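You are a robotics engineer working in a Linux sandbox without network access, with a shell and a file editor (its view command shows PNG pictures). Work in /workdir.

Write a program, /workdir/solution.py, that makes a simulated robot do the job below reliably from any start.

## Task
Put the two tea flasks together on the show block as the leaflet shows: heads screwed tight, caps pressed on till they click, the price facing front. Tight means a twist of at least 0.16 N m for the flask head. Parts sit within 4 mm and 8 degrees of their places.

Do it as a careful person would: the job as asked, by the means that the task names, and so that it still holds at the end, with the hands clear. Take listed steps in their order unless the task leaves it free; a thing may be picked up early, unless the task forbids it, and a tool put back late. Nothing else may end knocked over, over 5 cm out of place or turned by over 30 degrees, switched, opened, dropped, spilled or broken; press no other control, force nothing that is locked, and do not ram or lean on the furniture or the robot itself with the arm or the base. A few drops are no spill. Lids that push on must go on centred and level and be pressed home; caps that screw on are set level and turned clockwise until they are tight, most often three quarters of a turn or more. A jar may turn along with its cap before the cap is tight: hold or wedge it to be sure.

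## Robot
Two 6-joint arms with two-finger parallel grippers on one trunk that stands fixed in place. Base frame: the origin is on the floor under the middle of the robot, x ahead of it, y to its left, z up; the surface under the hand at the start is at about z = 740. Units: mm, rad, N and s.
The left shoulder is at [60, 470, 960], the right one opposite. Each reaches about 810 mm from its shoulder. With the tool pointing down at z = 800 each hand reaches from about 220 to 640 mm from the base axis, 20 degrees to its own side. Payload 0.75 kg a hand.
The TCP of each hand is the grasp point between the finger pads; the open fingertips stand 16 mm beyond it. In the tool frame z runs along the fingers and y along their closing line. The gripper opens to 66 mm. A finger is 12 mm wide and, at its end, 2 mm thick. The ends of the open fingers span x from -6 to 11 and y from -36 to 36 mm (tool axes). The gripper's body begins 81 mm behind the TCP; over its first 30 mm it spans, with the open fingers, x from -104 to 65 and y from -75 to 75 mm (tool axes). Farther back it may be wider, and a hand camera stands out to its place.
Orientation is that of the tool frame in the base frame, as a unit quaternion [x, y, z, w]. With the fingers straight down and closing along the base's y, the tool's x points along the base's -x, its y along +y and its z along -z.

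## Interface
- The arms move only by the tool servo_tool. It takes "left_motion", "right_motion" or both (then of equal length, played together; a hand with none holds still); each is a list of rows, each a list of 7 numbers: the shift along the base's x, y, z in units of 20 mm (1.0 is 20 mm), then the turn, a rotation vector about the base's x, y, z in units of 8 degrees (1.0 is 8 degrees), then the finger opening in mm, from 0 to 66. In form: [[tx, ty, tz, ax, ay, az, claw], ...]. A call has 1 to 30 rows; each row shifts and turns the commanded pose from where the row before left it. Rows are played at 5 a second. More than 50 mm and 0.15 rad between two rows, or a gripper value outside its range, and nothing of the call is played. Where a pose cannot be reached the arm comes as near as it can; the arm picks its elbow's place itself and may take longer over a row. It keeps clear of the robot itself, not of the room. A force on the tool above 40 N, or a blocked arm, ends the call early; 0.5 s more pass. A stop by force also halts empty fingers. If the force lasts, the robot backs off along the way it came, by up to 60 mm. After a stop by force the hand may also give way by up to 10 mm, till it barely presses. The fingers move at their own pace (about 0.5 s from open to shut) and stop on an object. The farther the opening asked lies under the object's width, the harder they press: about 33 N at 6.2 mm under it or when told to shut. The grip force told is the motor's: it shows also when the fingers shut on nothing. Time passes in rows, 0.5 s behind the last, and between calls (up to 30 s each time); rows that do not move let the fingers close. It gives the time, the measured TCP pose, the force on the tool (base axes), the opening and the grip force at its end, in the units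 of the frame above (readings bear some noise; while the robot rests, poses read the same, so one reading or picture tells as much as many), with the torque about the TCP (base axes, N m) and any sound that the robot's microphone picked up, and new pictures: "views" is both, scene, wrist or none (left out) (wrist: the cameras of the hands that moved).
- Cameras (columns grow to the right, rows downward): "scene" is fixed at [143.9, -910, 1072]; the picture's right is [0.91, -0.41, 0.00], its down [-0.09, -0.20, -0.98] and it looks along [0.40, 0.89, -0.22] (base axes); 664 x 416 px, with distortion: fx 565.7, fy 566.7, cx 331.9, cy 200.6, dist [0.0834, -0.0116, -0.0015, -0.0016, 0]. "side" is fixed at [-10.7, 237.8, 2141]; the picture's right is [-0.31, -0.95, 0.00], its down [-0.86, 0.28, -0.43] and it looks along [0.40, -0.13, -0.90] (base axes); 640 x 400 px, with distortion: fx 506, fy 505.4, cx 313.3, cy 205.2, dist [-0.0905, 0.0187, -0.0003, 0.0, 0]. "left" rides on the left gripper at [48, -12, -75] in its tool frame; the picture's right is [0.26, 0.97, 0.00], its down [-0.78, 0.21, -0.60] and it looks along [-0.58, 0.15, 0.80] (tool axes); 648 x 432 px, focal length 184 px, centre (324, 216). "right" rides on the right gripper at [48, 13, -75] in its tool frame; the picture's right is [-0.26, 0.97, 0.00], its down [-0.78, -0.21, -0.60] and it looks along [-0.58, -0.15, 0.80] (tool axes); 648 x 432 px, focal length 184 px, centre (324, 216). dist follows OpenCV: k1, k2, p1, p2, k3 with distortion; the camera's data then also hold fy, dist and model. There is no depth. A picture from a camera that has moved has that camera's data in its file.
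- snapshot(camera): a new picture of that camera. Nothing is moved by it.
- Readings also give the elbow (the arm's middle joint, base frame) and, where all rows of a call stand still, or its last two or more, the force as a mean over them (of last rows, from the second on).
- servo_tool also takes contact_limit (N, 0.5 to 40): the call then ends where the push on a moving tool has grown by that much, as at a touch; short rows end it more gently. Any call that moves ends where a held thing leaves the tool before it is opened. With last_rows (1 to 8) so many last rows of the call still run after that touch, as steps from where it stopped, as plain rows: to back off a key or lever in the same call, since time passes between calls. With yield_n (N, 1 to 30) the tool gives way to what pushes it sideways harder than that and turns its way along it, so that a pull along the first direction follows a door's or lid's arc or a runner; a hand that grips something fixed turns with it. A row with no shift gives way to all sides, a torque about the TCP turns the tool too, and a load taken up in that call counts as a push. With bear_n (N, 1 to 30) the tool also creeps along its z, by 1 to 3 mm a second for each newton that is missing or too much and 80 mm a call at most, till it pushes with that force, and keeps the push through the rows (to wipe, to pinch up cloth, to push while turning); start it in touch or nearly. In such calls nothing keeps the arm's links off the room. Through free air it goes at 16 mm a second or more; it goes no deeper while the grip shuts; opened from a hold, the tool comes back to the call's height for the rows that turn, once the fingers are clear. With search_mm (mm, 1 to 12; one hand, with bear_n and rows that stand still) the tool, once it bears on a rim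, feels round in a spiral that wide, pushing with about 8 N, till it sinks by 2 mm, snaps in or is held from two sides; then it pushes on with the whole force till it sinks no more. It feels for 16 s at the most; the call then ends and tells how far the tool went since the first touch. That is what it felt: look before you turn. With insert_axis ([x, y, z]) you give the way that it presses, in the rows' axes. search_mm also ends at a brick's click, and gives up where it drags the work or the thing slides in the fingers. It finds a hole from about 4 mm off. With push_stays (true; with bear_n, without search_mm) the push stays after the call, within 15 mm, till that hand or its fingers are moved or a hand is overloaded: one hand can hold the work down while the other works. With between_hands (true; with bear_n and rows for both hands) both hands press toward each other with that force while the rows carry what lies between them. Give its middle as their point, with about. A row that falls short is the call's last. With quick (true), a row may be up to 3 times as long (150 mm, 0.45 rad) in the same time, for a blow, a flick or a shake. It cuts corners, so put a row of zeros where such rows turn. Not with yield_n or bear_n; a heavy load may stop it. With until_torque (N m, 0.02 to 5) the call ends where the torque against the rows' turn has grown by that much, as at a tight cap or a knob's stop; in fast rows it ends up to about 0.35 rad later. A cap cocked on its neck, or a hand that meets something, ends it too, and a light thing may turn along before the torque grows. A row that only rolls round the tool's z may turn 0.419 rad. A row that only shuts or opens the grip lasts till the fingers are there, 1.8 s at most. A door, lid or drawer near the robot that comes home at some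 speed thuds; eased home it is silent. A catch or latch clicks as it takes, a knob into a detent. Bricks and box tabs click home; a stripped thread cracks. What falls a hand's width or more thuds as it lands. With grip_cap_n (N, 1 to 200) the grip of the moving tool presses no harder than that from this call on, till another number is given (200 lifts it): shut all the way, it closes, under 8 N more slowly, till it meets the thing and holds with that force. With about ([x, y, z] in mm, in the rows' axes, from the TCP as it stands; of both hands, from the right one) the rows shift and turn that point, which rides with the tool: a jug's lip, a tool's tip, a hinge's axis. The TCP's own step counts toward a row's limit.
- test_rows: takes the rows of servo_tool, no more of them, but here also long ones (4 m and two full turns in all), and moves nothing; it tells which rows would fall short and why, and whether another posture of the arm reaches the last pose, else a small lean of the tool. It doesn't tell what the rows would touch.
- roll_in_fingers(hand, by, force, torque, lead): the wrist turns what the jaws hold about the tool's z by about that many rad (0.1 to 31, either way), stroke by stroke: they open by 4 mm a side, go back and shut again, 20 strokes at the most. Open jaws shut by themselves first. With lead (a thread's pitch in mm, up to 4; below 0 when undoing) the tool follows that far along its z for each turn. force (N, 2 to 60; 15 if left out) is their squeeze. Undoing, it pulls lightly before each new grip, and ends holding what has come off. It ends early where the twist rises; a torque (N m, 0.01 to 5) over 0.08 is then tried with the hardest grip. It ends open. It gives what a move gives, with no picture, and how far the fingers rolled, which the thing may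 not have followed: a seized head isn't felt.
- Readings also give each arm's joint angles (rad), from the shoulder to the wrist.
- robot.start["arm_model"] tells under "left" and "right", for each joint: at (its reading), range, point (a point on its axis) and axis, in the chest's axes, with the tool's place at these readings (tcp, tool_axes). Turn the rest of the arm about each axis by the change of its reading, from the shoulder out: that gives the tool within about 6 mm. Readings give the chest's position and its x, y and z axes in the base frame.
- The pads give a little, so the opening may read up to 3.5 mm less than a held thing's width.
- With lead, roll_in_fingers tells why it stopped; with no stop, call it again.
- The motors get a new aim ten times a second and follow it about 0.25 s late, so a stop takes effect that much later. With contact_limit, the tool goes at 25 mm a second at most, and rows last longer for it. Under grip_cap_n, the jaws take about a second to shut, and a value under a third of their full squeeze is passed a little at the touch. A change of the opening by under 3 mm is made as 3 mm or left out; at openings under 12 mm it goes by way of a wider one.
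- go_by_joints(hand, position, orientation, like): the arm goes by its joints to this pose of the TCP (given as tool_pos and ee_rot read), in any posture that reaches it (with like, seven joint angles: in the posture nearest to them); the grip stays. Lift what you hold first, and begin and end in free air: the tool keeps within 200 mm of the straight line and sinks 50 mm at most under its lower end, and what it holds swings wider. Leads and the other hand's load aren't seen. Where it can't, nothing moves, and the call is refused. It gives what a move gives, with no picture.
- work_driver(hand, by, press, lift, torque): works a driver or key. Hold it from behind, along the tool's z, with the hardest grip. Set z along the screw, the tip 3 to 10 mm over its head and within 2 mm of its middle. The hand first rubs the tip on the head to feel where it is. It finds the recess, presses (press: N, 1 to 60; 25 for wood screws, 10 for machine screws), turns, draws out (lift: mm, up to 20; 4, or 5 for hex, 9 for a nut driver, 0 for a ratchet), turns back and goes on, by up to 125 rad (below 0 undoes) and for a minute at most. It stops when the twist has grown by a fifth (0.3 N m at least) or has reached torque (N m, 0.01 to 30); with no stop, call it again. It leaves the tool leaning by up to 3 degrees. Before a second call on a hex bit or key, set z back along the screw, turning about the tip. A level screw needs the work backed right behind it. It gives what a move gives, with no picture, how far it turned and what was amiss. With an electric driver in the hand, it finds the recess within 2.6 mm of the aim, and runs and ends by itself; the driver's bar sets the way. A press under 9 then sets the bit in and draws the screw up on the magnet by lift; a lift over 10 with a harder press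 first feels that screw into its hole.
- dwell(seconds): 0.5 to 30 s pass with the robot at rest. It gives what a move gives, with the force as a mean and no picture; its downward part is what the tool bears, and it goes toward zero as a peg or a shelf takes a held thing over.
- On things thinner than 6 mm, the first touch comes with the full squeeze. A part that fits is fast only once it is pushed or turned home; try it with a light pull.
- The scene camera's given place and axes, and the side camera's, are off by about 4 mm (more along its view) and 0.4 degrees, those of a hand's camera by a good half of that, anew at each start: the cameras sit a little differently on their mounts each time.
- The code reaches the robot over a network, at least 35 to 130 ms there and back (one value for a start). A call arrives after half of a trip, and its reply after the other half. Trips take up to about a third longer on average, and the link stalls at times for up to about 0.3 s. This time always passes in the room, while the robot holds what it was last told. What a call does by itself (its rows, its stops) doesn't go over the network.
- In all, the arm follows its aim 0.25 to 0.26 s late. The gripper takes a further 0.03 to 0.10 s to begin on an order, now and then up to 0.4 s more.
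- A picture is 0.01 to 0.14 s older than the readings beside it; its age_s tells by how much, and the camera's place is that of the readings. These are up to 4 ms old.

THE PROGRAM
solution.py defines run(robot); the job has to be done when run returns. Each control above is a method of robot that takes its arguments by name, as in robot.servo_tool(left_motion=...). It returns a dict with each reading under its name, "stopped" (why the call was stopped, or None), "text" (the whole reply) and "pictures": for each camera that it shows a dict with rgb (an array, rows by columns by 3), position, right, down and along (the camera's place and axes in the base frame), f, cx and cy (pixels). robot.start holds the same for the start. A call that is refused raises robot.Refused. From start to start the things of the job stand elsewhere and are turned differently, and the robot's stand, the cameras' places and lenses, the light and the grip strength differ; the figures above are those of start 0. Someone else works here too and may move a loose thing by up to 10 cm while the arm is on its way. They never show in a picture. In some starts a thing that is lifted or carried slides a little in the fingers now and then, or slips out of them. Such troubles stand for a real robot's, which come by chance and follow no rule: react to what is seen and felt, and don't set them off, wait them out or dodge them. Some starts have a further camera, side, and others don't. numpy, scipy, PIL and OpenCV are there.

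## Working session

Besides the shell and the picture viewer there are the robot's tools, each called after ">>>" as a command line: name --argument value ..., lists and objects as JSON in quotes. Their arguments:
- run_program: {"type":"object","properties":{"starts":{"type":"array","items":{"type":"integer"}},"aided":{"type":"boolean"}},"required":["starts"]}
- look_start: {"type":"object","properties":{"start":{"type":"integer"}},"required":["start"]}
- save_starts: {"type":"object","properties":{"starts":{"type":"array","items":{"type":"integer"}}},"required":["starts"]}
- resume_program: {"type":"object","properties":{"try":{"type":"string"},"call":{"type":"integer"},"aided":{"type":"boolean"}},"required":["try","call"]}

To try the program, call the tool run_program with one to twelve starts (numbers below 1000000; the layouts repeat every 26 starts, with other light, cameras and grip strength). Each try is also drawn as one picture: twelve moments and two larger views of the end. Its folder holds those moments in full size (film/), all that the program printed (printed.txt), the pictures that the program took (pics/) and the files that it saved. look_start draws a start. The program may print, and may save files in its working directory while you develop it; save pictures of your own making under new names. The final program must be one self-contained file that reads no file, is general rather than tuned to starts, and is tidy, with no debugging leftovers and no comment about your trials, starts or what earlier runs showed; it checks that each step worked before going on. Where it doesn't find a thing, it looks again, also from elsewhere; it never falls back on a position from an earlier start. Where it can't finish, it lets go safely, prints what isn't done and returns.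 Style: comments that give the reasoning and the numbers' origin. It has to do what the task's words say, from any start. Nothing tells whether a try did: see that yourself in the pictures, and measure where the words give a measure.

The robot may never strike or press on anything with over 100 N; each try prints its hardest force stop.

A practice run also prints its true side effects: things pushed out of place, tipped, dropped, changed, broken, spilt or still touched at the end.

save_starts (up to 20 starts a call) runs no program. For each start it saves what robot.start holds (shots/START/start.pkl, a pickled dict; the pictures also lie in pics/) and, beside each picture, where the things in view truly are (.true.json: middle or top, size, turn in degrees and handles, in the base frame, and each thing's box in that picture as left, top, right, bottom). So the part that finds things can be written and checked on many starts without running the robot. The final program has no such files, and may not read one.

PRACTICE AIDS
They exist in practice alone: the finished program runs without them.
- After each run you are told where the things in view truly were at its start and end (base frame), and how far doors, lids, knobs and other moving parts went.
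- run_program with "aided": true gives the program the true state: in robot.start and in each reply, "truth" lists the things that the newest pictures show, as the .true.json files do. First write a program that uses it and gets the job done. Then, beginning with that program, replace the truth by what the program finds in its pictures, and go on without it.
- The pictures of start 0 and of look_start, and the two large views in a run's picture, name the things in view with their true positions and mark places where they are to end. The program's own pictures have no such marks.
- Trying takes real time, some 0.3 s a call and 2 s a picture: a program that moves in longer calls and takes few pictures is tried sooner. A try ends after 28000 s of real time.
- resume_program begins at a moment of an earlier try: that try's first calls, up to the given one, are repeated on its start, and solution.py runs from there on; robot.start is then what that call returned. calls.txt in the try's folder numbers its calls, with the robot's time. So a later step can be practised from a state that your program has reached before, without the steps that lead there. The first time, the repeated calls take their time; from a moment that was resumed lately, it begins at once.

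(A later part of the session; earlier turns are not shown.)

```bash
cd /workdir; cat src/h_job.py; cat tmp/harness.py
```

```text
# ----------------------------------------------------------------------------
# The job.
# ----------------------------------------------------------------------------
FINGERTIPS = np.array([9.0, 0.0, 16.0])     # the corner of the shut fingers that touches first when they lean
TURNING_HEIGHT = {FLASK: 130.5, HEAD: 14.0}     # of the pads; on a flask they take the neck, above the ring
HIDDEN = 55 * DEG                           # a loop this near to pointing away from the camera is behind its flask


class Job(Hands):
    def mate(self, part):
        return self.parts.get((STACK[part.kind][0], part.side))

    def goal(self, part):
        """Where the part belongs, by where its mate stands now. Loops point straight outward."""
        mate, height = self.mate(part), STACK[part.kind][1] - part.sunk
        foot = mate.T[:3, 3] if mate else apply(self.block, SEATS.get(part.side, SLOT))
        return pose(foot + height * EZ, self.block[:3, :3]) @ spin(part.side * np.pi / 2)

    # -- putting a part in its place -------------------------------------------

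    def find(self, part):
        """Look for a part whose whereabouts are not known; one that was offered up may be in its place."""
        pictures = []
        for picture in self.tour(part.side or 1):
            pictures.append(picture)
            if part.offered:                    # a bare neck or seat passes for the part with scores up to 0.53
                part.T = self.goal(part)
                self.seated(part, picture, 0.56)
            if part.T is not None or self.spot(part, pictures[-4:], FOUND):
                return
        if not self.spot(part, pictures, LIKELY):
            part.not_at = []
            raise Trouble(f'the {part.name} is nowhere to be seen')

    def check_placed(self, arm, part, picture):
        """Sharpen the pose of a part in its place. Where one camera misses it, the other hand's has a look."""
        if self.confirm(part, picture):
            return
        other = self.arms[-arm.side]
        there = self.confirm(part, self.inspect(other, part.middle))
        self.park(other)
        if not there:
            for lost in [part] + [p for p in self.parts.values() if p.placed and self.mate(p) is part]:
                lost.T, lost.placed, lost.finished = None, False, False
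            raise Trouble(f'the {part.name} is not in its place')

    def fetch(self, part):
        """Take the part so that it can go to its place, or else move it to where it can be taken so."""
        goal = self.goal(part)
        own = min(self.arms.values(), key=lambda arm: np.linalg.norm(arm.base()[:3, 3] - goal[:3, 3]))
        arms = [own, self.arms[-own.side]]
        for arm in arms[:1] if part.side else arms:
            plan = self.plan(self.use(arm.side), part, goal)
            if plan:
                self.pick(arm, part, plan)
                return

        def detours():
            start = part.T
            for arm in arms:
                for rest in self.rests(part, [own, arm]):
                    plan = self.plan(arm, part, rest)
                    part.T = rest
                    onward = plan and self.plan(own, part, goal)
                    part.T = start
                    if onward:
                        yield 1 / (plan[0] + onward[0]), (arm, plan, rest)

        _, detour = best_of(detours(), 1 / 6)
        if detour is None:
            picture = self.inspect(self.use(1 if part.middle[1] > 0 else -1), part.middle)
            if not self.confirm(part, picture, 0.55):   # something else may have been taken for it
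                self.lose(part, picture)
            raise Trouble(f'the {part.name} cannot be taken where it lies')
        arm, plan, rest = detour
        if self.pick(self.use(arm.side), part, plan) and not self.set_down(arm, rest):
            self.put_aside(arm)

    def line_up(self, arm, offset):
        """Bring the held part to that offset from its place, by sight of it and its mate; gives the tool's pose."""
        part, mate = arm.held, self.mate(arm.held)
        for k in range(4):
            picture = self.look(arm)
            self.check_held(arm, picture)
            if mate:
                self.check_placed(arm, mate, picture)
            T, foot = self.goal(part) @ offset @ inv(arm.in_hand), arm.in_hand[:3, 3]
            if k == 0:
                arm.glide(T, step=5)
            elif arm.near(T, foot, 0.9):
                break
            else:
                arm.settle(T, foot, 0.7)
        return arm.tool()

    def lower(self, arm, lined_up, height, wiggle=0):
        """Lower the held part to that height over its place; gives the height at which it is then seen.
        The joints are so soft that a part which lands on a rim presses with a few newtons only."""
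        def over(tool):
            return apply(tool, arm.in_hand[:3, 3])[2] - self.goal(arm.held)[2, 3]

        T = shifted(lined_up, (height - over(lined_up)) * EZ)
        arm.glide(T, step=3, free=False)
        if wiggle:
            arm.play(arm.sure(arm.follow([shifted(T, by) for by in circle(wiggle, 0, 12)] + [T] * 2)), free=False)
        self.check_held(arm, self.look(arm))
        return over(arm.tool())

    def onto_mate(self, arm, spun):
        """Lower a part the first 8 mm, then all the way; True if it got there."""
        kind, depth = arm.held.kind, STACK[arm.held.kind][2]
        lined_up = self.line_up(arm, shifted(spun, (depth + 6) * EZ))
        # The fingers on a strainer's rim meet the neck, so it slides the last bit by itself.
        stages = [(depth - 8, max(depth - 8, 0) + 3), (2.5, 9) if kind is STRAINER else (-1.5, 3)]
        return all(any(self.lower(arm, lined_up, height, wiggle) < enough for wiggle in (0, 1.5, 3))
                   for height, enough in stages[:1 + (depth > 8)])

    def into_slot(self, arm):
        """Lower the sign between its slot's sloping lips. Held, it jams there at a degree of twist; let go, it
        slides home. From the top of a lip it would fall over, so it has to be seen well below their ridge."""
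        depth = STACK[SIGN][2]
        for across in (-0.7, -1.5, 0.3, -2.3, 1.2):     # the hand drifts a little outward as it sinks
            lined_up = self.line_up(arm, pose((across, 0, depth + 6)))
            if self.lower(arm, lined_up, depth - 7) < depth - 1.8:
                return True
            arm.glide(shifted(lined_up, 12 * EZ))
        return False

    def insert(self, arm):
        """Put the held part in its place, and see that it sits."""
        part = arm.held
        spun = self.hover(arm, self.goal(part), STACK[part.kind][2] + 25)
        if spun is None:
            return self.put_aside(arm)
        part.offered = True
        if not (self.into_slot(arm) if part.kind is SIGN else self.onto_mate(arm, spun)):
            raise Trouble(f'the {part.name} does not go in')
        self.release(arm)
        part.T = self.goal(part) @ spun
        if not self.seated(part, self.look(arm)):
            raise Trouble(f'the {part.name} does not sit right')

    def seated(self, part, picture, needed=0.35):
        """Whether the part is level, centred and down on its mate; if not, it is to be taken up again."""
        goal = self.goal(part)
        free = freedom((1.5, 1.5, 1.5), (2, 2, 0 if part.kind.round else 4))
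        score, T = best_of(sightings_near(part, [picture], self.things(part), free, 4))
        off = T[:3, 3] - goal[:3, 3] if score > needed else None
        leeway = (7.5 if part.kind is SIGN else 5) * DEG    # the sign leans by up to 5 degrees in its slot
        sits = off is not None and np.hypot(*off[:2]) < 3.7 and abs(off[2]) < 3 and lean(T) < leeway
        part.T = levelled(T, goal[2, 3]) if sits else None if off is None else T
        part.placed, part.finished = sits, sits and part.kind not in (RING, HEAD, CAP)
        return sits

    # -- turning ---------------------------------------------------------------

    def turning_stance(self, arm, part, span, reach):
        """(tilt, middle azimuth, span, postures) for strokes about the part's axis. Friction in a stretched
        arm reads as force and would trip the 40 N stop, so a wrist that is to press keeps within less reach."""
        foot, options = pose(part.T[:3, 3]), []
        ahead = heading(foot[:3, 3] - arm.base()[:3, 3])
        for tilt, aside, share in itertools.product(range(35, 81, 5), (0, -12, 12, -24, 24), (1, 0.7, 0.45)):
            poses = [foot @ grasp(TURNING_HEIGHT[part.kind], ahead + aside * DEG + a * share * span, tilt * DEG)
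                     for a in np.linspace(0.5, -0.5, 9)]
            for path in filter(None, (arm.follow(poses, q) for q in arm.solve(poses[0]))):
                cost = max(strain(q, reach) + arm.dislike(q) for q in path) + 6 * (1 - share) + abs(aside) / 24
                options.append((cost, (tilt * DEG, ahead + aside * DEG, share * span, path)))
        for _, stance in sorted(options, key=lambda option: option[0]):
            if self.clearance(arm, stance[3][::2], OPEN, cap=5) > 1.5:
                return stance
        raise Trouble(f'the {arm.name} hand cannot turn the {part.name}')

    def reach_round(self, arm, part, T, q):
        """Bring the open hand to the pose T at the part: round its axis if it is there already."""
        arm.opening = OPEN
        near = np.linalg.norm(apply(arm.tool(), PAD) - apply(T, PAD)) < 15
        path = arm.line(T, 20) if near else None
        if path and np.abs(path[-1] - q).max() < 0.5:
            arm.play(path)
        else:
            self.withdraw(arm, part)
            self.travel(arm, arm.sure(arm.solve(clear_of(part, T), q)))
            before = part.T
            self.check_placed(arm, part, self.look(arm))
            T = shifted(T, part.T[:3, 3] - before[:3, 3])
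            arm.settle(clear_of(part, T), within=2)
            arm.glide(T)
        arm.settle(T, within=1.5)

    def stroke(self, arm, part, stance, angle, press):
        """Grip, turn clockwise by that angle while pressing down, and let go; gives the turn made."""
        tilt, middle, span, path = stance
        foot = part.T[:3, 3]
        self.reach_round(arm, part, pose(foot) @ grasp(TURNING_HEIGHT[part.kind], middle + angle / 2, tilt),
                         path[round((1 - angle / span) * 4)])
        arm.grip(0, 30)
        if arm.gap < 30:
            raise Trouble(f'the fingers shut without the {part.name}')
        start, foot = arm.tool(), part.T[:3, 3]
        # The flask has play on the block; a small shift with each stroke works it to the middle of its seat.
        centring = (apply(self.block, SEATS[part.side]) - foot).clip(-0.7, 0.7) * [1, 1, 0]
        end = shifted(turned(start, -angle * EZ, foot), centring)
        if press:
            arm.play([arm.q] * (2 + press // 5), -press * EZ, free=False)
        arm.glide(end, step=16, push=-press * EZ, free=False)
        if press:
            arm.play([arm.sure(arm.solve(end, arm.q))] * 3, free=False)
        arm.grip(OPEN)
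        return -twist(arm.tool(), start)[5]

    def turn(self, arm, part, stance, angle, press):
        """Turn the part clockwise in even strokes, and draw back; gives the turn made."""
        span, made = stance[2], 0
        for strokes_left in range(int(abs(angle) / span + 0.95) or 1, 0, -1):
            step = self.stroke(arm, part, stance, np.clip((angle - made) / strokes_left, -span, span), press)
            made += step
            if press:
                part.sink_to(min(part.sunk + PITCH * step / (2 * np.pi), HEAD_TRAVEL))
            self.check_placed(arm, part, self.look(arm))
        self.withdraw(arm, part)
        return made

    def see_loop(self, ring, picture):
        """Measure where the ring's loop points. If it is not seen it is behind the flask, and is taken to be
        at the clockwise end of that stretch, so that no turn overshoots."""
        head = self.parts[HEAD, ring.side]
        self.confirm(head if head.placed else self.mate(ring), picture)
        score, T = by_loop(ring.at(self.goal(ring)), [picture], self.things(ring))
        ring.T = pose(T[:3, 3]) @ spin(heading(T[:3, 0]) if score > 0.35 else heading(T[:3, 3] - picture.eye) - HIDDEN)
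        return score > 0.35

    def loop_error(self, ring):
        """How far the loop has to turn clockwise to point outward."""
        return wrap(heading(ring.T[:3, 0]) - heading(self.goal(ring)[:3, 0]))

    def point_loop(self, arm, ring):
        """Turn the flask, and the ring with it, till the loop points outward: by the neck while that is bare,
        else by the head, and then hardly backward, so as not to undo it."""
        head, stance, seen = self.parts[HEAD, ring.side], None, True
        handle, back = (head, 12 * DEG) if head.placed else (self.mate(ring), np.pi)
        for _ in range(7):
            if seen and abs(self.loop_error(ring)) < 3.5 * DEG:
                return
            stance = stance or self.turning_stance(arm, handle, 60 * DEG, 572)
            self.turn(arm, handle, stance, (self.loop_error(ring) + back) % (2 * np.pi) - back, 0)
            seen = self.see_loop(ring, self.inspect(arm, ring.middle))
        raise Trouble(f'the {ring.name} does not follow its flask')

    def depth_seen(self, head, picture):
        """How far the head is seen to have sunk on its flask, to about a millimetre; 0 if it is not made out."""
        score, T = best_of(sightings_near(head, [picture], self.things(head), freedom(2, (0.3, 0.3, 0)), 3))
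        return max(self.mate(head).T[2, 3] + STACK[HEAD][1] - T[2, 3], 0) if score > 0.35 else 0

    def screw(self, arm, head):
        """Screw the head tight, then go on turning, flask and all, till the loop points outward again.

        The other hand cannot reach this seat to hold the flask, so the turning hand wedges it down.
        The flask then slips on its boot at about 0.055 N m + 8.8 mm times the press: 14 N hold it
        while the head runs down, and a loop that follows the hand under 20 N or more shows that the
        head has borne over 0.23 N m.
        """
        ring, mark = self.parts[RING, head.side], None
        wide, narrow = self.turning_stance(arm, head, 60 * DEG, 555), self.turning_stance(arm, head, 26 * DEG, 548)
        for attempt in range(10):
            if head.tight:
                return self.point_loop(arm, ring)
            if mark is None:                    # run the head down, or bring the loop round into sight
                turn = self.turn(arm, head, wide, 2 * np.pi * max((HEAD_TRAVEL - head.sunk) / PITCH, 1 / 3), 14)
            else:                               # after a setback, keep farther from the force stop
                turn = self.turn(arm, head, narrow, 52 * DEG, max(24 - 2 * len(arm.shunned), 20))
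            picture = self.inspect(arm, ring.middle)
            seen = self.see_loop(ring, picture)
            if not head.threaded:               # a head that is stuck cocked would take its flask along too
< truncated lines 276-289 >
... get tight')

    # -- pressing --------------------------------------------------------------

    def click(self, arm, cap):
        """Press the cap's middle with the shut fingertips, harder and harder, till it is heard to click."""
        if cap.sunk:
            return
        ahead = heading(cap.T[:3, 3] - arm.base()[:3, 3])

        def touch(azimuth, tilt, over):
            return pose(cap.T[:3, 3]) @ grasp(CAP.height + over, azimuth, tilt, FINGERTIPS)

        def clicked():
            return 'snap' in arm.heard or 'click' in arm.heard

        stances = [(strain(q, 548) + arm.dislike(q) + tilt / 20, ahead + aside * DEG, tilt * DEG, q)
                   for tilt in range(30, 71, 5) for aside in (0, -15, 15, -30, 30)
                   for q in arm.solve(touch(ahead + aside * DEG, tilt * DEG, 0))]
        _, azimuth, tilt, q = arm.sure(min(stances, key=lambda stance: stance[0], default=None))
        arm.opening = OPEN
        self.travel(arm, arm.sure(arm.solve(touch(azimuth, tilt, 22), q)))
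        self.check_placed(arm, cap, self.look(arm))
        arm.grip(0, 30)
        # The 40 N stop acts a quarter of a second late, so a brisk push gets some 20 N further.
        for forces, rows in ((range(12, 41, 4), 2), ([48], 5), ([62], 5)):
            arm.glide(touch(azimuth, tilt, 4))
            arm.settle(touch(azimuth, tilt, 4), FINGERTIPS, 0.8)
            arm.heard = ''
            with contextlib.suppress(Stopped):
                arm.glide(touch(azimuth, tilt, -1), step=3, free=False)
                q = arm.q
                for force in forces:
                    if not clicked():
                        arm.play([q] * rows, -force * EZ, free=False)
                arm.play([q] * 4, free=False)
            if clicked():
                cap.sink_to(CAP_TRAVEL)
            arm.glide(touch(azimuth, tilt, 22))
            if cap.sunk:
                return arm.grip(OPEN)
        raise Trouble(f'the {cap.name} does not click')

    # -- the whole of it -------------------------------------------------------

    def advance(self, part):
        holder = next((arm for arm in self.arms.values() if arm.held), None)
        if holder and holder.held is not part:
            self.put_aside(holder)
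        elif holder:
            self.insert(holder)
        elif part.T is None:
            self.find(part)
        elif not part.placed:
            if part.kind is SIGN:               # its slot has little play, so the block is measured anew
                self.inspect(self.use(1), self.goal(part)[:3, 3])
            self.fetch(part)
        else:
            {RING: self.point_loop, HEAD: self.screw, CAP: self.click}[part.kind](self.use(part.side), part)
            part.finished = True

    def review(self):
        """Look the finished display over; True if the later work has left the earlier as it was."""
        for side in (1, -1):
            arm, ring = self.use(side), self.parts[RING, side]
            picture = self.inspect(arm, ring.middle)
            ring.finished = self.see_loop(ring, picture) and abs(self.loop_error(ring)) < 5.5 * DEG
            for key in ((CAP, side), (SIGN, 0)):
                self.check_placed(arm, self.parts[key], picture)
        self.park(arm)
        return not self.undone()

    def undone(self):
        return [part for part in self.parts.values() if not part.finished]

    def recover(self):
        """Get the hands into free air after a setback, and forget the place of what has left the fingers."""
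        for arm in self.arms.values():
            arm.shunned.append(arm.q)
            if arm.held and not self.holds(arm):
                arm.held.T, arm.held = None, None
            if arm.held:
                if self.clearance(arm, [arm.q], arm.gap, apply(arm.in_hand, arm.held.kind.skin)) < 10:
                    self.lift(arm, shifted(arm.tool(), (STACK[arm.held.kind][2] + 12) * EZ))
            elif not self.parked(arm):
                arm.grip(OPEN)
                self.lift(arm, backed(arm.tool(), 45))
                self.park(arm)
                arm.jump(self.viewpoint(arm, *VIEWS[0]))    # makes the commanded pose certain again

    def work(self):
        """Do the parts in the leaflet's order. A part takes three steps at most when all goes well."""
        upset, steps = False, collections.Counter()
        while True:
            part = next(iter(self.undone()), None)
            steps[part] += 1
            if steps[part] > 20:
                raise Trouble(f'the {part.name if part else "last look"} failed again and again')
            try:
                if upset:
                    self.recover()
                if part:
                    self.advance(part)
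                elif self.review():
                    return
                upset = False
            except Trouble as trouble:
                print(f'Trying again: {trouble}.')
                upset = True
            if part and part.finished:
                for arm in self.arms.values():
                    arm.shunned = []

    def let_go(self):
        """Set down what is held and get the hands clear, as far as that can be done."""
        with contextlib.suppress(Trouble):
            self.recover()
        for arm in self.arms.values():
            with contextlib.suppress(Trouble):
                if arm.held:
                    self.put_aside(arm)
                self.park(arm)


def overviews(robot):
    """Pictures that may show the whole kit: those of the start, then new ones."""
    cameras = [name for name in ('scene', 'side', 'left', 'right') if name in robot.start['pictures']]
    yield from (robot.start['pictures'][name] for name in cameras)
    yield from (robot.snapshot(camera=name)['pictures'][name] for name in cameras)


def begin(robot):
    """A job whose arms are calibrated on the kit; None if the kit is not found."""
    for overview in overviews(robot):
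        try:
            job = Job(robot, locate_kit(Picture(overview)))
            job.survey()
            return job
        except Trouble as trouble:
            print(f'Looking again: {trouble}.')
    return None


def run(robot):
    job = begin(robot)
    if job is None:
        print('Nothing is done: the kit was not found.')
        return
    try:
        job.work()
        print('Done: both flasks and the price sign stand on the show block.')
    except Trouble as trouble:
        job.let_go()
        print(f'Given up: {trouble}. Not done: {", ".join(part.name for part in job.undone()) or "that look"}.')
# dev harness: loads the sources, logs fits as pictures
import glob,pickle,time,sys,json,os,traceback,builtins
for _f in sorted(glob.glob('/workdir/src/[a-z]_*.py')): exec(compile(open(_f).read(),_f,'exec'))
np.set_printoptions(precision=1,suppress=True,linewidth=170)
NAMES={'flask boot':BOOT,'tea flask':FLASK,'carry ring':RING,'tea strainer':STRAINER,'flask head':HEAD,'spout cap':CAP,'price sign':SIGN}
class Spy:
    def __init__(s,robot,n=0): s.r=robot;s.start=robot.start;s.Refused=robot.Refused;s.n=n;s.log=[];s.truth=robot.start.get('truth');s.t=0;s.pics=0
    def __getattr__(s,name):
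        def call(**k):
            r=getattr(s.r,name)(**k);s.n+=1;s.t=r.get('time_s',s.t);s.pics+=name=='snapshot'
            if r.get('truth'): s.truth=r['truth']
            s.log.append((s.n,name,k,{a:b for a,b in r.items() if a not in('pictures','text')}))
            odd=[(a,b) for a,b in r.items() if a not in s.start and 'allow a turn' not in a and 'mean force' not in a and 'stopped in' not in a and a not in('truth','taken','stops so far')]
            if odd or r['stopped']: say('   !',name,r['stopped'],odd)
            return r
        return call
SPY=None;KIT=None;FITS={};BEST=(0,None)
LOG=open('dev.txt','w',buffering=1)
def say(*a): builtins.print(f'[{SPY.n} {SPY.t:.0f}s]',*a,file=LOG)
NP=[]
def print(*a):
    say('PRINT',*a);NP.append(SPY.n)
    if len(NP)<7 or 'again' not in a[0]: builtins.print(f'[{SPY.n} {SPY.t:.0f}s]',str(a[0]).replace('Trying again: ','')[:76])
    if sys.exc_info()[0]: say('   from',' < '.join(f'{f.name}:{f.lineno}' for f in traceback.extract_tb(sys.exc_info()[2])[::-1] if f.name not in('g','call')))
    if len(NP)>MAXT or len(NP)>3 and NP[-4]==SPY.n: raise RuntimeError('too much trouble')
MAXT=12
def overlay(tag,pad=25):
    if BEST[1] is None or id(BEST[1]) not in FITS: return
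    fit=FITS[id(BEST[1])][0];e=fit.edges[0];p=e.picture
    if not len(e.uv): return
    uv=p.project(apply(fit.move@inv(fit.placed),e.points))
    lo=np.maximum(uv.min(0)-pad,0).astype(int);hi=np.minimum(uv.max(0)+pad,p.size).astype(int);sc=min(4,420/max(hi-lo))
    im=p.rgb[lo[1]:hi[1],lo[0]:hi[0],::-1];im=np.clip(255*(im/max(np.percentile(im,98),60)*.85)**.7,0,255).astype(np.uint8)
    im=cv2.resize(im,None,fx=sc,fy=sc,interpolation=cv2.INTER_CUBIC)
    for (u,v),k in zip((uv-lo+.5)*sc,fit.supports[0]): cv2.circle(im,(int(u),int(v)),1,(255,0,255) if k>.3 else (0,0,255),-1)
    im=im[::-1,::-1].copy();cv2.putText(im,f'{SPY.n} {tag} {BEST[0]:.2f}',(3,14),0,.45,(0,255,255))
    os.makedirs('fits',exist_ok=True);cv2.imwrite(f'fits/{SPY.n:04d}_{len(os.listdir("fits")):03d}.jpg',im)
_init=Fit.__init__
def _fi(s,pictures,bodies,others,about,free,stages=((6,False),(3,False)),start=None):
    global LAST
    _E=Edges.__init__;seen=[]
    def E(e,p,b,*a,**k): seen.append(b[0].T);_E(e,p,b,*a,**k)
    Edges.__init__=E
    try: _init(s,pictures,bodies,others,about,free,stages,start)
    finally: Edges.__init__=_E
    s.placed=seen[-1]@np.linalg.inv(bodies[0].T);LAST=s
Fit.__init__=_fi
_judge=judge;NJ=0
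def judge(*a,**k):
    global NJ
    r=_judge(*a,**k);FITS[id(r[1])]=(LAST,r[1]);NJ+=1;return r
_best=best_of
def best_of(*a,**k):
    global BEST
    BEST=_best(*a,**k);return BEST
def true_of(part):
    if part is None or part.T is None: return ''
    c=apply(part.T,part.kind.height/2*EZ+(10.5*EX if part.kind is RING else 0))
    o=[(np.array(t['centre'])-KIT,t) for t in SPY.truth or [] if NAMES.get(t['name']) is part.kind]
    if not o: return f'at {c}'
    p,t=min(o,key=lambda x:np.linalg.norm(x[0]-c))
    return f"e-t {c-p} tilt {lean(part.T)/DEG:.0f}/{t['tilt']}"+(f" yaw {heading(part.T[:3,0])/DEG:.0f}/{t['yaw']:.0f}" if not part.kind.round else '')+f" z{t['foot_top_z'][0]:.0f}"
def watch(cls,name,after=None,before=None):
    f=getattr(cls,name)
    def g(s,*a,**k):
        global NJ
        if before: before(s,*a,**k)
        n=SPY.n;r='raised';j=NJ
        try: r=f(s,*a,**k);return r
        finally:
            if after: after(s,r,(SPY.n-n,NJ-j),*a,**k)
    setattr(cls,name,g)
def sc(n): return f'{BEST[0]:.2f}/{n[1]}'
def _cl(s,r,n,part,*a,**k): overlay(part.name);say(' rest',part.name,r,sc(n),true_of(part))
def _se(s,r,n,part,*a,**k): overlay('seated');say(' seated',part.name,r,sc(n),BEST[1] is not None and (BEST[1][:3,3]-s.goal(part)[:3,3],round(lean(BEST[1])/DEG,1)),stack(part.side))
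def _ch(s,r,n,arm,*a,**k): s.things();overlay('held');say(' held',r or '',sc(n),f'gap {arm.gap} pad',apply(inv(arm.in_hand),PAD),true_of(arm.held))
def _st(s,r,n,T,point=PAD,*a,**k): n[0] and say('  settle',n[0],apply(T,point)-apply(s.tool(),point),twist(T,s.tool())[3:]/DEG)
def _sl(s,r,n,ring,*a): overlay('loop');say(' loop',r,sc(n),true_of(ring))
def _sk(s,r,n,arm,part,stance,angle,press): say(f' stroke {angle/DEG:.0f} press {press} ->',r if r=='raised' else f'{r/DEG:.0f}',f'sunk {part.sunk:.1f}','F',round(max([np.linalg.norm(x[3][arm.name+'_contact_force']) for x in SPY.log[-n[0]:] if x[1]!='snapshot'] or [0])),stack(part.side))
def _ds(s,r,n,head,*a): overlay('depth');say(' depth',r,sc(n),f'sunk {head.sunk:.1f}',stack(head.side))
def _in(s,r,n,arm,point): r!='raised' and say(' inspect',arm.name,r.eye-point,f'{r.support:.2f}')
def _ts(s,r,n,*a): say(' stance',r if r=='raised' else (np.array(r[:3])/DEG,r[3][0]*10))
def _pl(s,r,n,arm,part,goal): r and r!='raised' and say(' plan',arm.name,part.name,'to',goal[:3,3],f'cost {r[0]:.1f} tilt {np.arccos(-r[1][2,2])/DEG:.0f} world tilt {np.arccos(-(r[2]@r[1])[2,2])/DEG:.0f} az {heading((r[2]@r[1])[:3,1])/DEG-90:.0f}',r[3]*10)
def _sp(s,r,n,part,*a): say(' spot',part.name,r,sc(n),true_of(part))
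def _lk(s,r,n,arm,*a,**k):
    FITS.clear()
    if r!='raised' and (r.support<.5 or np.abs(arm.x[18:21]).max()>1.3): say("  look",f"{r.support:.2f}",arm.x[18:21])
def _adv(s,part): checkpoint(s);say('==',part.name,'placed' if part.placed else '',[a.name for a in s.arms.values() if a.held],'pics',SPY.pics)
watch(Room,'confirm',_cl);watch(Hands,'check_held',_ch);watch(Arm,'settle',_st);watch(Job,'seated',_se);watch(Job,'see_loop',_sl)
watch(Job,'depth_seen',_ds);watch(Room,'inspect',_in);watch(Job,'review',before=lambda s:(checkpoint(s),say('== review')));watch(Job,'stroke',_sk);watch(Job,'turning_stance',_ts);watch(Hands,'plan',_pl);watch(Room,'spot',_sp);watch(Room,'look',_lk);watch(Job,'advance',before=_adv)
watch(Room,'watch_block',lambda s,r,n,arm,p:say(' block',f'{LAST.support:.2f}',apply(s.block,(0,0,0)),heading(s.block[:3,0])/DEG,[(np.array(t['centre'])-KIT,t['yaw']) for t in SPY.truth or [] if t['name']=='show block']))
def checkpoint(job):
    st=dict(n=SPY.n,KIT=KIT,parts={p.name:{a:b for a,b in vars(p).items() if a not in('kind','shape')} for p in job.parts.values()},platform=job.platform.T,block=job.block,leaflet=job.leaflet.T,
      arms={k:{a:(b.name if isinstance(b,Part) else b) for a,b in vars(m).items() if a not in('robot','reply')} for k,m in job.arms.items()})
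    os.makedirs('ck',exist_ok=True);pickle.dump(st,open(f'ck/{SPY.n}.pkl','wb'))
def restore(robot,run,n):
    global SPY,KIT
    st=pickle.load(open(glob.glob(f'/workdir/runs/{run}*/ck/{n}.pkl')[0],'rb'));SPY=Spy(robot,st['n']);KIT=st['KIT'];job=Job(SPY,np.eye(4));by={p.name:p for p in job.parts.values()}
    for n,d in st['parts'].items(): vars(by[n]).update(d)
    job.platform.T=st['platform'];job.block=st['block'];job.leaflet=Body(easel(3),st.get('leaflet',pose()))
    for k,d in st['arms'].items(): vars(job.arms[k]).update(d);job.arms[k].held=by.get(d['held'])
    job.survey=lambda:None
    return job
REAL_RUN=run
def whole(robot):
    global SPY,KIT
    SPY=Spy(robot)
    sg=[t for t in robot.start.get('truth',[]) if t['name']=='price sign']
    KIT=np.array([sg[0]['centre'][0]+147.5,sg[0]['centre'][1],0]) if sg else np.zeros(3)
    REAL_RUN(SPY)
def guarded(f):
    def run(robot):
        try: f(robot);say('DONE',stack(1),'|',stack(-1))
        except Exception: traceback.print_exc(file=LOG);builtins.print(traceback.format_exc()[-400:])
        say('CPU',time.process_time());pickle.dump(SPY.log,open('log.pkl','wb'))
    return run
def stack(side):
    o=[]
    for t in SPY.truth or []:
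        k=NAMES.get(t['name']);c=np.array(t['centre'])-KIT;s=SEATS.get(side,SLOT)
        if k and np.hypot(c[0]-s[0],c[1]-s[1])<25: o.append((c[2],f"{k.name.split()[-1][:2]}({c[0]-s[0]:.0f},{c[1]-s[1]:.0f} z{t['foot_top_z'][0]:.0f} y{t['yaw']:.0f} t{t['tilt']})"))
    return ' '.join(s for _,s in sorted(o))
```

```bash
cd /workdir; sed -n 270,295p src/h_job.py; grep -v "^.*settle\|^.* held \| rest " runs/030_start79/dev.txt | cut -c1-230 | sed -n 1,400p | grep -n "" | sed -n '30,75p'
```

```text
                turn = self.turn(arm, head, wide, 2 * np.pi * max((HEAD_TRAVEL - head.sunk) / PITCH, 1 / 3), 14)
            else:                               # after a setback, keep farther from the force stop
                turn = self.turn(arm, head, narrow, 52 * DEG, max(24 - 2 * len(arm.shunned), 20))
            picture = self.inspect(arm, ring.middle)
            seen = self.see_loop(ring, picture)
            if not head.threaded:               # a head that is stuck cocked would take its flask along too
                depth = self.depth_seen(head, picture)
                head.threaded = depth > HEAD_TRAVEL - 2
                if not head.threaded:
                    head.sink_to(depth)
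                    if attempt < 2:
                        continue
                    head.placed = False
                    raise Trouble(f'the thread of the {head.name} has not taken')
            loop = heading(ring.T[:3, 0])
            # Over two strokes, a share of 0.68 means that the flask followed all through the second.
            head.tight = seen and mark is not None and wrap(mark - loop) > 0.68 * turn > 20 * DEG
            in_sight_for = (loop - heading(ring.middle - picture.eye) - HIDDEN) % (2 * np.pi)
            mark = loop if seen and in_sight_for > 55 * DEG else None
        raise Trouble(f'the {head.name} does not get tight')

    # -- pressing --------------------------------------------------------------

    def click(self, arm, cap):
        """Press the cap's middle with the shut fingertips, harder and harder, till it is heard to click."""
        if cap.sunk:
30:[115 200s] == left carry ring  [] pics 43
31:[116 204s]  plan left left carry ring to [ 17.3  60.7 876. ] cost 7.7 tilt 50 world tilt 50 az -50 [-6.   6.8 19.2  5.5 -3.3 -3.5]
32:[131 229s] == left carry ring  ['left'] pics 47
33:[143 249s]  seated left carry ring True 0.86/1 (array([ 0.1, -0.6, -1.2]), np.float64(0.4)) bo(-0,1 z760 y79 t0) fl(-0,1 z764 y138 t0) ri(10,6 z876 y27 t0)
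34:[143 249s] == left carry ring placed [] pics 52
35:[143 249s]  stance (array([ 80. , -40.3,  60. ]), array([ -8.9,   9.6,  11.3, -12.6,  -7. ,  10.1]))
36:[152 264s]  stroke -32 press 0 -> -32 sunk 0.0 F 21 bo(1,-0 z760 y95 t0) fl(1,-0 z764 y169 t0) ri(8,10 z876 y58 t0)
37:[153 264s]   look 0.00 [0. 0. 0.]
38:[157 272s]  stroke -32 press 0 -> -32 sunk 0.0 F 15 bo(1,-1 z760 y98 t0) fl(1,-1 z764 y-160 t0) ri(1,10 z876 y88 t0)
39:[158 272s]   look 0.00 [0. 0. 0.]
40:[161 279s]  block 0.84 [-0.  0.  0.] -0.315551638617443 [(array([ -0.5,   0. , 760. ]), -90.0)]
41:[161 279s]  inspect left [-117.8  100.3  108.3] 0.74
42:[161 279s]  loop True 0.50/6 e-t [ 1.1 -0.  -0.9] tilt 0/0 yaw 88/88 z876
43:[161 279s] == right carry ring  [] pics 56
44:[162 283s]  plan right right carry ring to [ 15.9 -59.8 876. ] cost 8.0 tilt 55 world tilt 55 az 50 [ 3.6  6.5 21.4 -7.1 -6.3  2.6]
45:[177 309s] == right carry ring  ['right'] pics 60
46:[197 341s]  seated right carry ring True 0.79/1 (array([ 2.1,  0.3, -1.3]), np.float64(0.4)) bo(-2,0 z760 y-100 t0) fl(-2,0 z764 y-27 t0) ri(2,-11 z876 y-69 t0)
47:[197 341s] == right carry ring placed [] pics 68
48:[197 341s]  stance (array([35. , 33.7, 60. ]), array([ 4.8,  7.9, 10. ,  4.6,  9.4, -8.6]))
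49:[204 357s]  stroke 20 press 0 -> 20 sunk 0.0 F 19 bo(-0,1 z760 y-111 t0) fl(-0,1 z764 y-47 t0) ri(-0,-10 z876 y-90 t0)
50:[208 361s]  block 0.82 [-0.5  0.3  0. ] -0.064771385438754 [(array([ -0.5,   0. , 760. ]), -90.0)]
51:[208 361s]  inspect right [-96.6 -63.4 151.5] 0.82
52:[208 361s]  loop True 0.60/5 e-t [-0.1  0.4 -0.7] tilt 0/0 yaw -90/-90 z876
53:[208 361s] == left strainer  [] pics 71
54:[209 365s]  plan left left strainer to [ 17.3  59.2 851.6] cost 0.5 tilt 45 world tilt 45 az -20 [-3.4  9.5 11.  -0.3  3.5  0.3]
55:[219 380s] == left strainer  ['left'] pics 75
56:[232 399s]  seated left strainer True 0.79/1 (array([-0.9,  1.2, -0.3]), np.float64(0.5)) bo(1,-1 z760 y98 t0) fl(1,-1 z764 y-160 t0) st(1,-1 z852 y99 t0) ri(1,10 z876 y87 t0)
57:[232 399s] == right strainer  [] pics 81
58:[233 403s]  plan right right strainer to [ 15.3 -59.5 851.6] cost 0.3 tilt 30 world tilt 30 az -10 [ 1.9  4.6 19.5 -6.7  3.3  9.5]
59:[249 425s] == right strainer  ['right'] pics 85
60:[268 456s]  seated right strainer True 0.78/1 (array([-1. , -0.4, -0.7]), np.float64(0.2)) bo(-0,1 z760 y-111 t0) fl(-0,1 z764 y-47 t0) st(-0,1 z852 y-63 t0) ri(-0,-9 z876 y-90 t0)
61:[268 456s] == left head  [] pics 92
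62:[269 460s]  plan left left head to [ 17.2  59.3 888. ] cost 2.2 tilt 45 world tilt 45 az 50 [ -4.6  10.7   9.8   8.8  11.2 -17.6]
63:[273 469s]  spot left head True 0.64/1 e-t [0.5 0.1 0.5] tilt 0/0 z748
64:[274 471s] == left head  [] pics 94
65:[274 471s]  plan left left head to [ 17.2  59.3 888. ] cost 2.1 tilt 45 world tilt 45 az 70 [ -5.4  11.    9.2   7.6  14.3 -20. ]
66:[284 484s] == left head  ['left'] pics 98
67:[300 514s]    ! servo_tool None [('heard', 'thud')]
68:[302 517s]  seated left head True 0.38/12 (array([1.2, 0.1, 0.2]), np.float64(1.9)) bo(-0,-1 z760 y98 t0) fl(-0,-1 z764 y-159 t0) st(1,-1 z852 y94 t0) ri(1,10 z876 y88 t0)
69:[302 517s] == left head placed [] pics 105
70:[302 517s]  stance (array([ 80. , -40.4,  60. ]), array([ -8.9,   9.5,  11.1, -12.9,  -7. ,  10.5]))
71:[302 517s]  stance (array([ 80. , -40.4,  26. ]), array([-7.9,  8.6, 13.1, -6.9, -4.7,  5.8]))
72:[304 523s]   look 0.00 [0. 0. 0.]
73:[306 527s]  block 0.83 [ 0.3 -0.   0. ] -0.3248646616173567 [(array([ -0.5,   0. , 760. ]), -90.0)]
74:[306 527s]  inspect right [-189.8 -167.4  166.7] 0.82
75:[307 531s]  stroke 60 press 14 -> raised sunk 0.0 F 7 bo(-0,-1 z760 y98 t0) fl(-0,-1 z764 y-159 t0) st(1,-1 z852 y94 t0) ri(1,10 z876 y88 t0)
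```

```bash
cd /workdir; awk -F'[][ ]' '$2>=284 && $2<=380' runs/030_start79/dev.txt | cut -c1-200
```

```text
[284 484s]  held  0.66/1 gap 50.6 pad [ 1.3  0.1 13.2] e-t [ 0.2 -0.4  0.6] tilt 1/0 z775
[284 484s] == left head  ['left'] pics 98
[287 496s]  held  0.67/1 gap 50.6 pad [ 1.2  0.2 13.1] e-t [-0.5  1.4  0.1] tilt 1/1 z924
[287 496s]  rest left flask True 0.67/0 e-t [0.7 0.3 0. ] tilt 0/0 z764
[289 498s]  held  0.67/1 gap 50.6 pad [ 1.3  0.1 13.4] e-t [-0.   2.2 -0.4] tilt 0/1 z907
[289 498s]  rest left flask True 0.67/0 e-t [0.7 0.3 0. ] tilt 0/0 z764
[291 500s]  held  0.70/1 gap 50.6 pad [ 0.6 -0.1 12.9] e-t [ 0.2  1.4 -0.2] tilt 2/4 z898
[294 506s]  held  0.69/1 gap 50.6 pad [ 0.5 -0.1 12.9] e-t [ 0.3  1.6 -0.6] tilt 2/5 z897
[297 510s]  held  0.58/6 gap 50.6 pad [ 1.2  0.  12.9] e-t [-0.5  2.8 -0.3] tilt 5/10 z886
[299 512s]  held  0.59/6 gap 50.6 pad [ 0.1 -0.5 12.9] e-t [ 0.6  1.8 -0.1] tilt 5/10 z885
[300 514s]    ! servo_tool None [('heard', 'thud')]
[302 517s]  seated left head True 0.38/12 (array([1.2, 0.1, 0.2]), np.float64(1.9)) bo(-0,-1 z760 y98 t0) fl(-0,-1 z764 y-159 t0) st(1,-1 z852 y94 t0) ri(1,10 z876 y88 t0)
[302 517s] == left head placed [] pics 105
[302 517s]  stance (array([ 80. , -40.4,  60. ]), array([ -8.9,   9.5,  11.1, -12.9,  -7. ,  10.5]))
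[302 517s]  stance (array([ 80. , -40.4,  26. ]), array([-7.9,  8.6, 13.1, -6.9, -4.7,  5.8]))
[304 523s]   look 0.00 [0. 0. 0.]
[304 523s]  rest left head False 0.33/12 e-t [-49.1 439.3 140.3] tilt 0/0 z748
[306 527s]  block 0.83 [ 0.3 -0.   0. ] -0.3248646616173567 [(array([ -0.5,   0. , 760. ]), -90.0)]
[306 527s]  inspect right [-189.8 -167.4  166.7] 0.82
[306 527s]  rest left head False 0.29/12 e-t [-49.1 439.3 140.3] tilt 0/0 z748
[307 531s]  stroke 60 press 14 -> raised sunk 0.0 F 7 bo(-0,-1 z760 y98 t0) fl(-0,-1 z764 y-159 t0) st(1,-1 z852 y94 t0) ri(1,10 z876 y88 t0)
[307 531s] PRINT Trying again: the left head is not in its place.
[307 531s]    from check_placed:47 < reach_round:186 < stroke:196 < turn:217 < screw:270 < advance:347 < work:391
[312 545s] == left head  [] pics 107
[314 546s]  seated left head False 0.00/12 False bo(-0,-1 z760 y98 t0) fl(-0,-1 z764 y-159 t0) st(1,-1 z852 y94 t0) ri(1,10 z876 y88 t0)
[314 546s]  spot left head False 0.00/0 
[316 549s]  seated left head False 0.00/12 False bo(-0,-1 z760 y98 t0) fl(-0,-1 z764 y-159 t0) st(1,-1 z852 y94 t0) ri(1,10 z876 y88 t0)
[316 549s]  spot left head False 0.00/0 
[318 554s]  seated left head False 0.56/12 (array([-4.6, -3.2, -1.3]), np.float64(2.3)) bo(-0,-1 z760 y98 t0) fl(-0,-1 z764 y-159 t0) st(1,-1 z852 y94 t0) ri(1,10 z876 y88 t0)
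[318 554s] == left head  [] pics 110
[318 554s]  plan left left head to [ 17.2  59.3 888. ] cost 0.9 tilt 45 world tilt 44 az -40 [-7.   8.9  8.5 -0.7  6.8  0.3]
[320 557s]  rest left head False 0.34/12 e-t [-54.3 436.4 139. ] tilt 2/0 z748
[320 557s]  spot left head False 0.00/0 
[320 557s] == left head  [] pics 111
[322 562s]  seated left head False 0.00/12 False bo(-0,-1 z760 y98 t0) fl(-0,-1 z764 y-159 t0) st(1,-1 z852 y94 t0) ri(1,10 z876 y88 t0)
[322 562s]  spot left head False 0.00/0 
[324 565s]  seated left head False 0.00/12 False bo(-0,-1 z760 y98 t0) fl(-0,-1 z764 y-159 t0) st(1,-1 z852 y94 t0) ri(1,10 z876 y88 t0)
[324 565s]  spot left head False 0.00/0 
[326 570s]  seated left head False 0.57/12 (array([-4.4, -2.6, -1.7]), np.float64(2.6)) bo(-0,-1 z760 y98 t0) fl(-0,-1 z764 y-159 t0) st(1,-1 z852 y94 t0) ri(1,10 z876 y88 t0)
[326 570s] == left head  [] pics 114
[326 570s]  plan left left head to [ 17.2  59.3 888. ] cost 0.7 tilt 45 world tilt 45 az -40 [-6.9  8.7  8.9 -0.8  6.3  0.4]
[328 573s]  rest left head True 0.42/12 e-t [-50.2 430.4 138. ] tilt 2/0 z748
[330 576s]  rest left head True 0.39/12 e-t [-47.8 433.2 137.6] tilt 2/0 z748
[331 577s]   settle 1 [-0.3  0.8 -1.5] [-0.4  0.9 -0.8]
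[333 580s]  rest left head True 0.38/12 e-t [-45.1 438.9 136.1] tilt 2/0 z748
[336 585s]    ! servo_tool stopped in row 6 (left hand): the held thing left the tool; the commanded pose is now the measured one []
[336 585s] PRINT Trying again: the left arm stopped: stopped in row 6 (left hand): the held thing left the tool; the commanded pose is now the measured one.
[336 585s]    from servo:272 < play:261 < lift:209 < pick:185 < fetch:57 < advance:345 < work:391
[340 595s] == left head  [] pics 117
[342 596s]  spot left head False 0.00/0 
[344 599s]  spot left head False 0.00/0 
[346 604s]  spot left head False 0.00/0 
[348 608s]  spot left head True 0.78/25 e-t [ 1.5  1.4 -0.5] tilt 90/90 z730
[348 608s] == left head  [] pics 121
[348 608s]  plan left left head to [ 17.2  59.3 888. ] cost 3.3 tilt 78 world tilt 15 az -90 [-6.   2.7 24.   0.8  7.7  9.3]
[351 619s]  rest left head True 0.80/1 e-t [ 1.8 -0.5  0.7] tilt 90/90 z730
[353 621s]  rest left head True 0.80/1 e-t [ 1.8 -0.8  0.6] tilt 90/90 z730
[356 624s]   settle 3 [ 0.4 -0.1  1.6] [-0.1  0.2  0.1]
[358 627s]  rest left head True 0.84/1 e-t [ 1.8 -0.5  1.1] tilt 90/90 z730
[362 632s]  held  0.83/1 gap 50.9 pad [-0.3  0.  14.2] e-t [ 1.7 -0.1  1.5] tilt 89/90 z755
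[362 632s] == left head  ['left'] pics 125
[365 643s]   look 0.00 [0. 0. 0.]
[365 643s]  held  0.85/1 gap 50.9 pad [-0.6  0.1 14. ] e-t [ 0.2 -0.4 -1. ] tilt 3/4 z926
[365 643s]  rest left flask True 0.85/0 e-t [ 0.7 -1.7  0. ] tilt 0/0 z764
[367 645s]   look 0.00 [0. 0. 0.]
[367 645s]  held  0.84/1 gap 50.9 pad [-0.5  0.1 14.2] e-t [ 0.1 -0.5 -1.1] tilt 0/1 z906
[367 645s]  rest left flask True 0.84/0 e-t [ 0.7 -1.7  0. ] tilt 0/0 z764
[369 648s]   settle 2 [ 0.1 -0.5  1.4] [0.  0.3 0.4]
[370 648s]   look 0.00 [0. 0. 0.]
[370 648s]  held  0.83/1 gap 50.9 pad [-0.5  0.1 14.1] e-t [ 0.5 -0.2 -1.5] tilt 0/0 z907
[370 648s]  rest left flask True 0.83/0 e-t [ 0.7 -1.7  0. ] tilt 0/0 z764
[372 650s]   look 0.00 [0. 0. 0.]
[372 650s]  held  0.84/1 gap 50.9 pad [-0.5  0.1 14.2] e-t [ 0.1 -0.4 -1.2] tilt 0/0 z897
[374 652s]   look 0.00 [0. 0. 0.]
[374 652s]  held  0.80/1 gap 50.9 pad [-0.3  0.1 14.1] e-t [ 0.  -0.5 -0.9] tilt 0/0 z890
[377 657s]   look 0.00 [0. 0. 0.]
[377 657s]  seated left head True 0.71/1 (array([-0.7,  0.5, -0.9]), np.float64(1.3)) bo(1,-0 z760 y100 t0) fl(1,-0 z764 y-155 t0) st(1,-0 z852 y101 t0) ri(1,11 z876 y91 t0) he(1,-0 z888 y-154 t0)
[377 657s] == left head placed [] pics 131
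[377 657s]  stance (array([ 80. , -40.4,  42. ]), array([ -8.4,   8.8,  12.6, -10. ,  -5.7,   8.2]))
[377 657s]  stance (array([ 80. , -40.4,  26. ]), array([-7.9,  8.5, 13.3, -6.8, -4.8,  5.7]))
[379 660s]   look 0.00 [0. 0. 0.]
[379 660s]  rest left head True 0.73/1 e-t [-0.7 -0.4  0.3] tilt 0/0 z888
```

```bash
cd /workdir; awk -F'[][ ]' '$2>=800' runs/030_start79/dev.txt | cut -c1-170 | head -60
```

```text
[802 1372s]  rest right cap True 0.79/1 e-t [-0.8  0.1 -0.6] tilt 0/0 z748
[804 1374s]  rest right cap True 0.80/1 e-t [-0.1  0.1 -0.9] tilt 0/0 z748
[808 1378s]   settle 4 [-3.1 -0.  -0.7] [ 0.2  0.3 -0.5]
[810 1380s]  rest right cap True 0.84/1 e-t [-0.4 -0.2 -0.7] tilt 0/0 z748
[812 1383s]   settle 1 [-1.2  0.3 -0.4] [ 0.1  0.2 -0.2]
[815 1386s]  held  0.82/1 gap 32.6 pad [ 1.6 -0.4 11.1] e-t [-0.9 -0.8 -0.8] tilt 0/0 z774
[815 1386s] == right cap  ['right'] pics 221
[818 1396s]  held  0.77/1 gap 32.6 pad [ 1.7 -0.4 11.2] e-t [-1.  -0.4 -1. ] tilt 1/0 z946
[818 1396s]  rest right head True 0.70/1 e-t [-1.7 -0.3 -0.2] tilt 0/0 z884
[820 1398s]  held  0.71/1 gap 32.6 pad [ 1.5 -0.4 11.4] e-t [-0.2 -0.6 -1.3] tilt 1/0 z923
[820 1398s]  rest right head True 0.73/1 e-t [-2.1 -0.4 -0.2] tilt 0/0 z884
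[824 1405s]   settle 4 [-1.3  0.3  0.9] [0.1 1.  0.4]
[825 1405s]  held  0.75/1 gap 32.6 pad [ 1.5 -0.4 11.3] e-t [-0.  -0.6 -1.5] tilt 2/2 z926
[825 1405s]  rest right head True 0.68/1 e-t [-2.  -0.5 -0.2] tilt 0/0 z884
[829 1410s]   settle 4 [-0.9  1.   2.1] [0.1 1.2 0.6]
[830 1410s]  held  0.73/1 gap 32.6 pad [ 1.6 -0.4 11.2] e-t [-0.6 -0.4 -1. ] tilt 1/2 z924
[830 1410s]  rest right head True 0.67/1 e-t [-2.2 -0.5 -0.2] tilt 0/0 z884
[834 1418s]   settle 4 [1.8 0.7 3.4] [ 0.3 -0.2  0.1]
[836 1420s]  held  0.75/1 gap 32.6 pad [ 1.8 -0.4 11. ] e-t [-0.6 -0.2 -0.5] tilt 3/4 z918
[839 1425s]  held  0.74/1 gap 32.6 pad [ 1.9 -0.4 10.8] e-t [-0.4 -0.5 -1.1] tilt 6/7 z916
[842 1430s]  held  0.76/1 gap 32.6 pad [ 1.8 -0.4 10.9] e-t [-0.3  0.2 -1.1] tilt 7/7 z917
[842 1430s] PRINT Trying again: the right cap does not go in.
[842 1430s]    from insert:139 < advance:339 < work:391
[843 1432s] == right cap  ['right'] pics 228
[845 1433s]  held  0.77/1 gap 32.6 pad [ 2.  -0.5 10.9] e-t [-1.2 -0.8 -1.4] tilt 1/0 z941
[845 1433s]  rest right head True 0.72/1 e-t [-1.3 -0.7 -0.2] tilt 0/0 z884
[847 1435s]  held  0.76/1 gap 32.6 pad [ 1.8 -0.4 10.9] e-t [-0.7 -0.1 -1. ] tilt 1/0 z920
[847 1435s]  rest right head True 0.68/1 e-t [-1.9 -1.5 -0.2] tilt 0/0 z883
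[851 1449s]   settle 4 [2.3 1.3 4.5] [ 0.1 -0.7  0. ]
[852 1449s]  held  0.77/1 gap 32.6 pad [ 1.9 -0.4 10.9] e-t [-0.1 -0.  -1.3] tilt 0/1 z923
[852 1449s]  rest right head True 0.67/1 e-t [-1.4 -0.8 -0.2] tilt 0/0 z884
[856 1462s]   settle 4 [2.6 2.1 6.1] [ 0.3 -0.6 -0.1]
[857 1462s]  held  0.77/1 gap 32.6 pad [ 1.8 -0.4 10.9] e-t [ 0.  -0.7 -1.3] tilt 0/0 z921
[857 1462s]  rest right head True 0.69/1 e-t [-1.4 -0.9 -0.2] tilt 0/0 z884
[861 1476s]   settle 4 [2.6 1.2 5. ] [ 0.4 -0.6  0.1]
[863 1477s]  held  0.77/1 gap 32.6 pad [ 2.  -0.5 10.6] e-t [-1.  -0.4 -1. ] tilt 3/4 z918
[866 1482s]  held  0.78/1 gap 32.3 pad [ 1.9 -0.4 10.5] e-t [-0.6 -0.6 -1.5] tilt 4/5 z917
[869 1487s]  held  0.77/1 gap 32.3 pad [ 2.4 -0.4 10.2] e-t [ 0.1  0.1 -1.8] tilt 9/10 z915
[869 1487s] PRINT Trying again: the right cap does not go in.
[869 1487s]    from insert:139 < advance:339 < work:391
[870 1489s] == right cap  ['right'] pics 235
[872 1491s]  held  0.78/1 gap 32.3 pad [ 2.3 -0.4 10.1] e-t [ 0.2 -0.2 -1.6] tilt 0/1 z941
[872 1491s]  rest right head True 0.64/1 e-t [-1.1 -0.7 -0.2] tilt 0/0 z884
[874 1493s]  held  0.76/1 gap 32.3 pad [ 2.3 -0.4 10.2] e-t [-0.7 -0.2 -1.8] tilt 1/0 z918
[874 1493s]  rest right head True 0.65/1 e-t [-0.6 -0.7 -0.2] tilt 0/0 z883
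[878 1508s]   settle 4 [4.1 2.3 7.9] [ 0.6 -1.1 -0.1]
[879 1508s]  held  0.76/1 gap 32.3 pad [ 2.4 -0.4 10.2] e-t [-0.4 -0.8 -1.5] tilt 1/0 z920
[879 1508s]  rest right head True 0.67/1 e-t [-0.9 -1.4 -0.2] tilt 0/0 z883
[883 1522s]   settle 4 [4.8 1.9 7.5] [ 0.5 -1.1  0.1]
[884 1522s]  held  0.74/1 gap 32.0 pad [ 2.4 -0.4 10.1] e-t [-0.7 -0.2 -1.4] tilt 1/0 z920
[884 1522s]  rest right head True 0.67/1 e-t [-0.9 -0.9 -0.2] tilt 0/0 z883
[888 1536s]   settle 4 [4.4 2.2 7.6] [ 0.5 -1.  -0.1]
[890 1538s]  held  0.74/1 gap 32.0 pad [ 2.3 -0.4 10.2] e-t [-0.3 -0.2 -1.5] tilt 1/0 z920
[893 1542s]  held  0.74/1 gap 32.0 pad [ 2.4 -0.4 10.1] e-t [-0.3 -0.3 -1.5] tilt 0/1 z920
[896 1548s]  held  0.74/1 gap 32.0 pad [ 2.4 -0.4 10. ] e-t [ 0.2  0.2 -1.6] tilt 0/1 z920
[896 1548s] PRINT Trying again: the right cap does not go in.
[896 1548s]    from insert:139 < advance:339 < work:391
[897 1550s] == right cap  ['right'] pics 242
[897 1550s] PRINT Trying again: there is no place for the right cap.
[897 1550s]    from put_aside:238 < insert:136 < advance:339 < work:391
```

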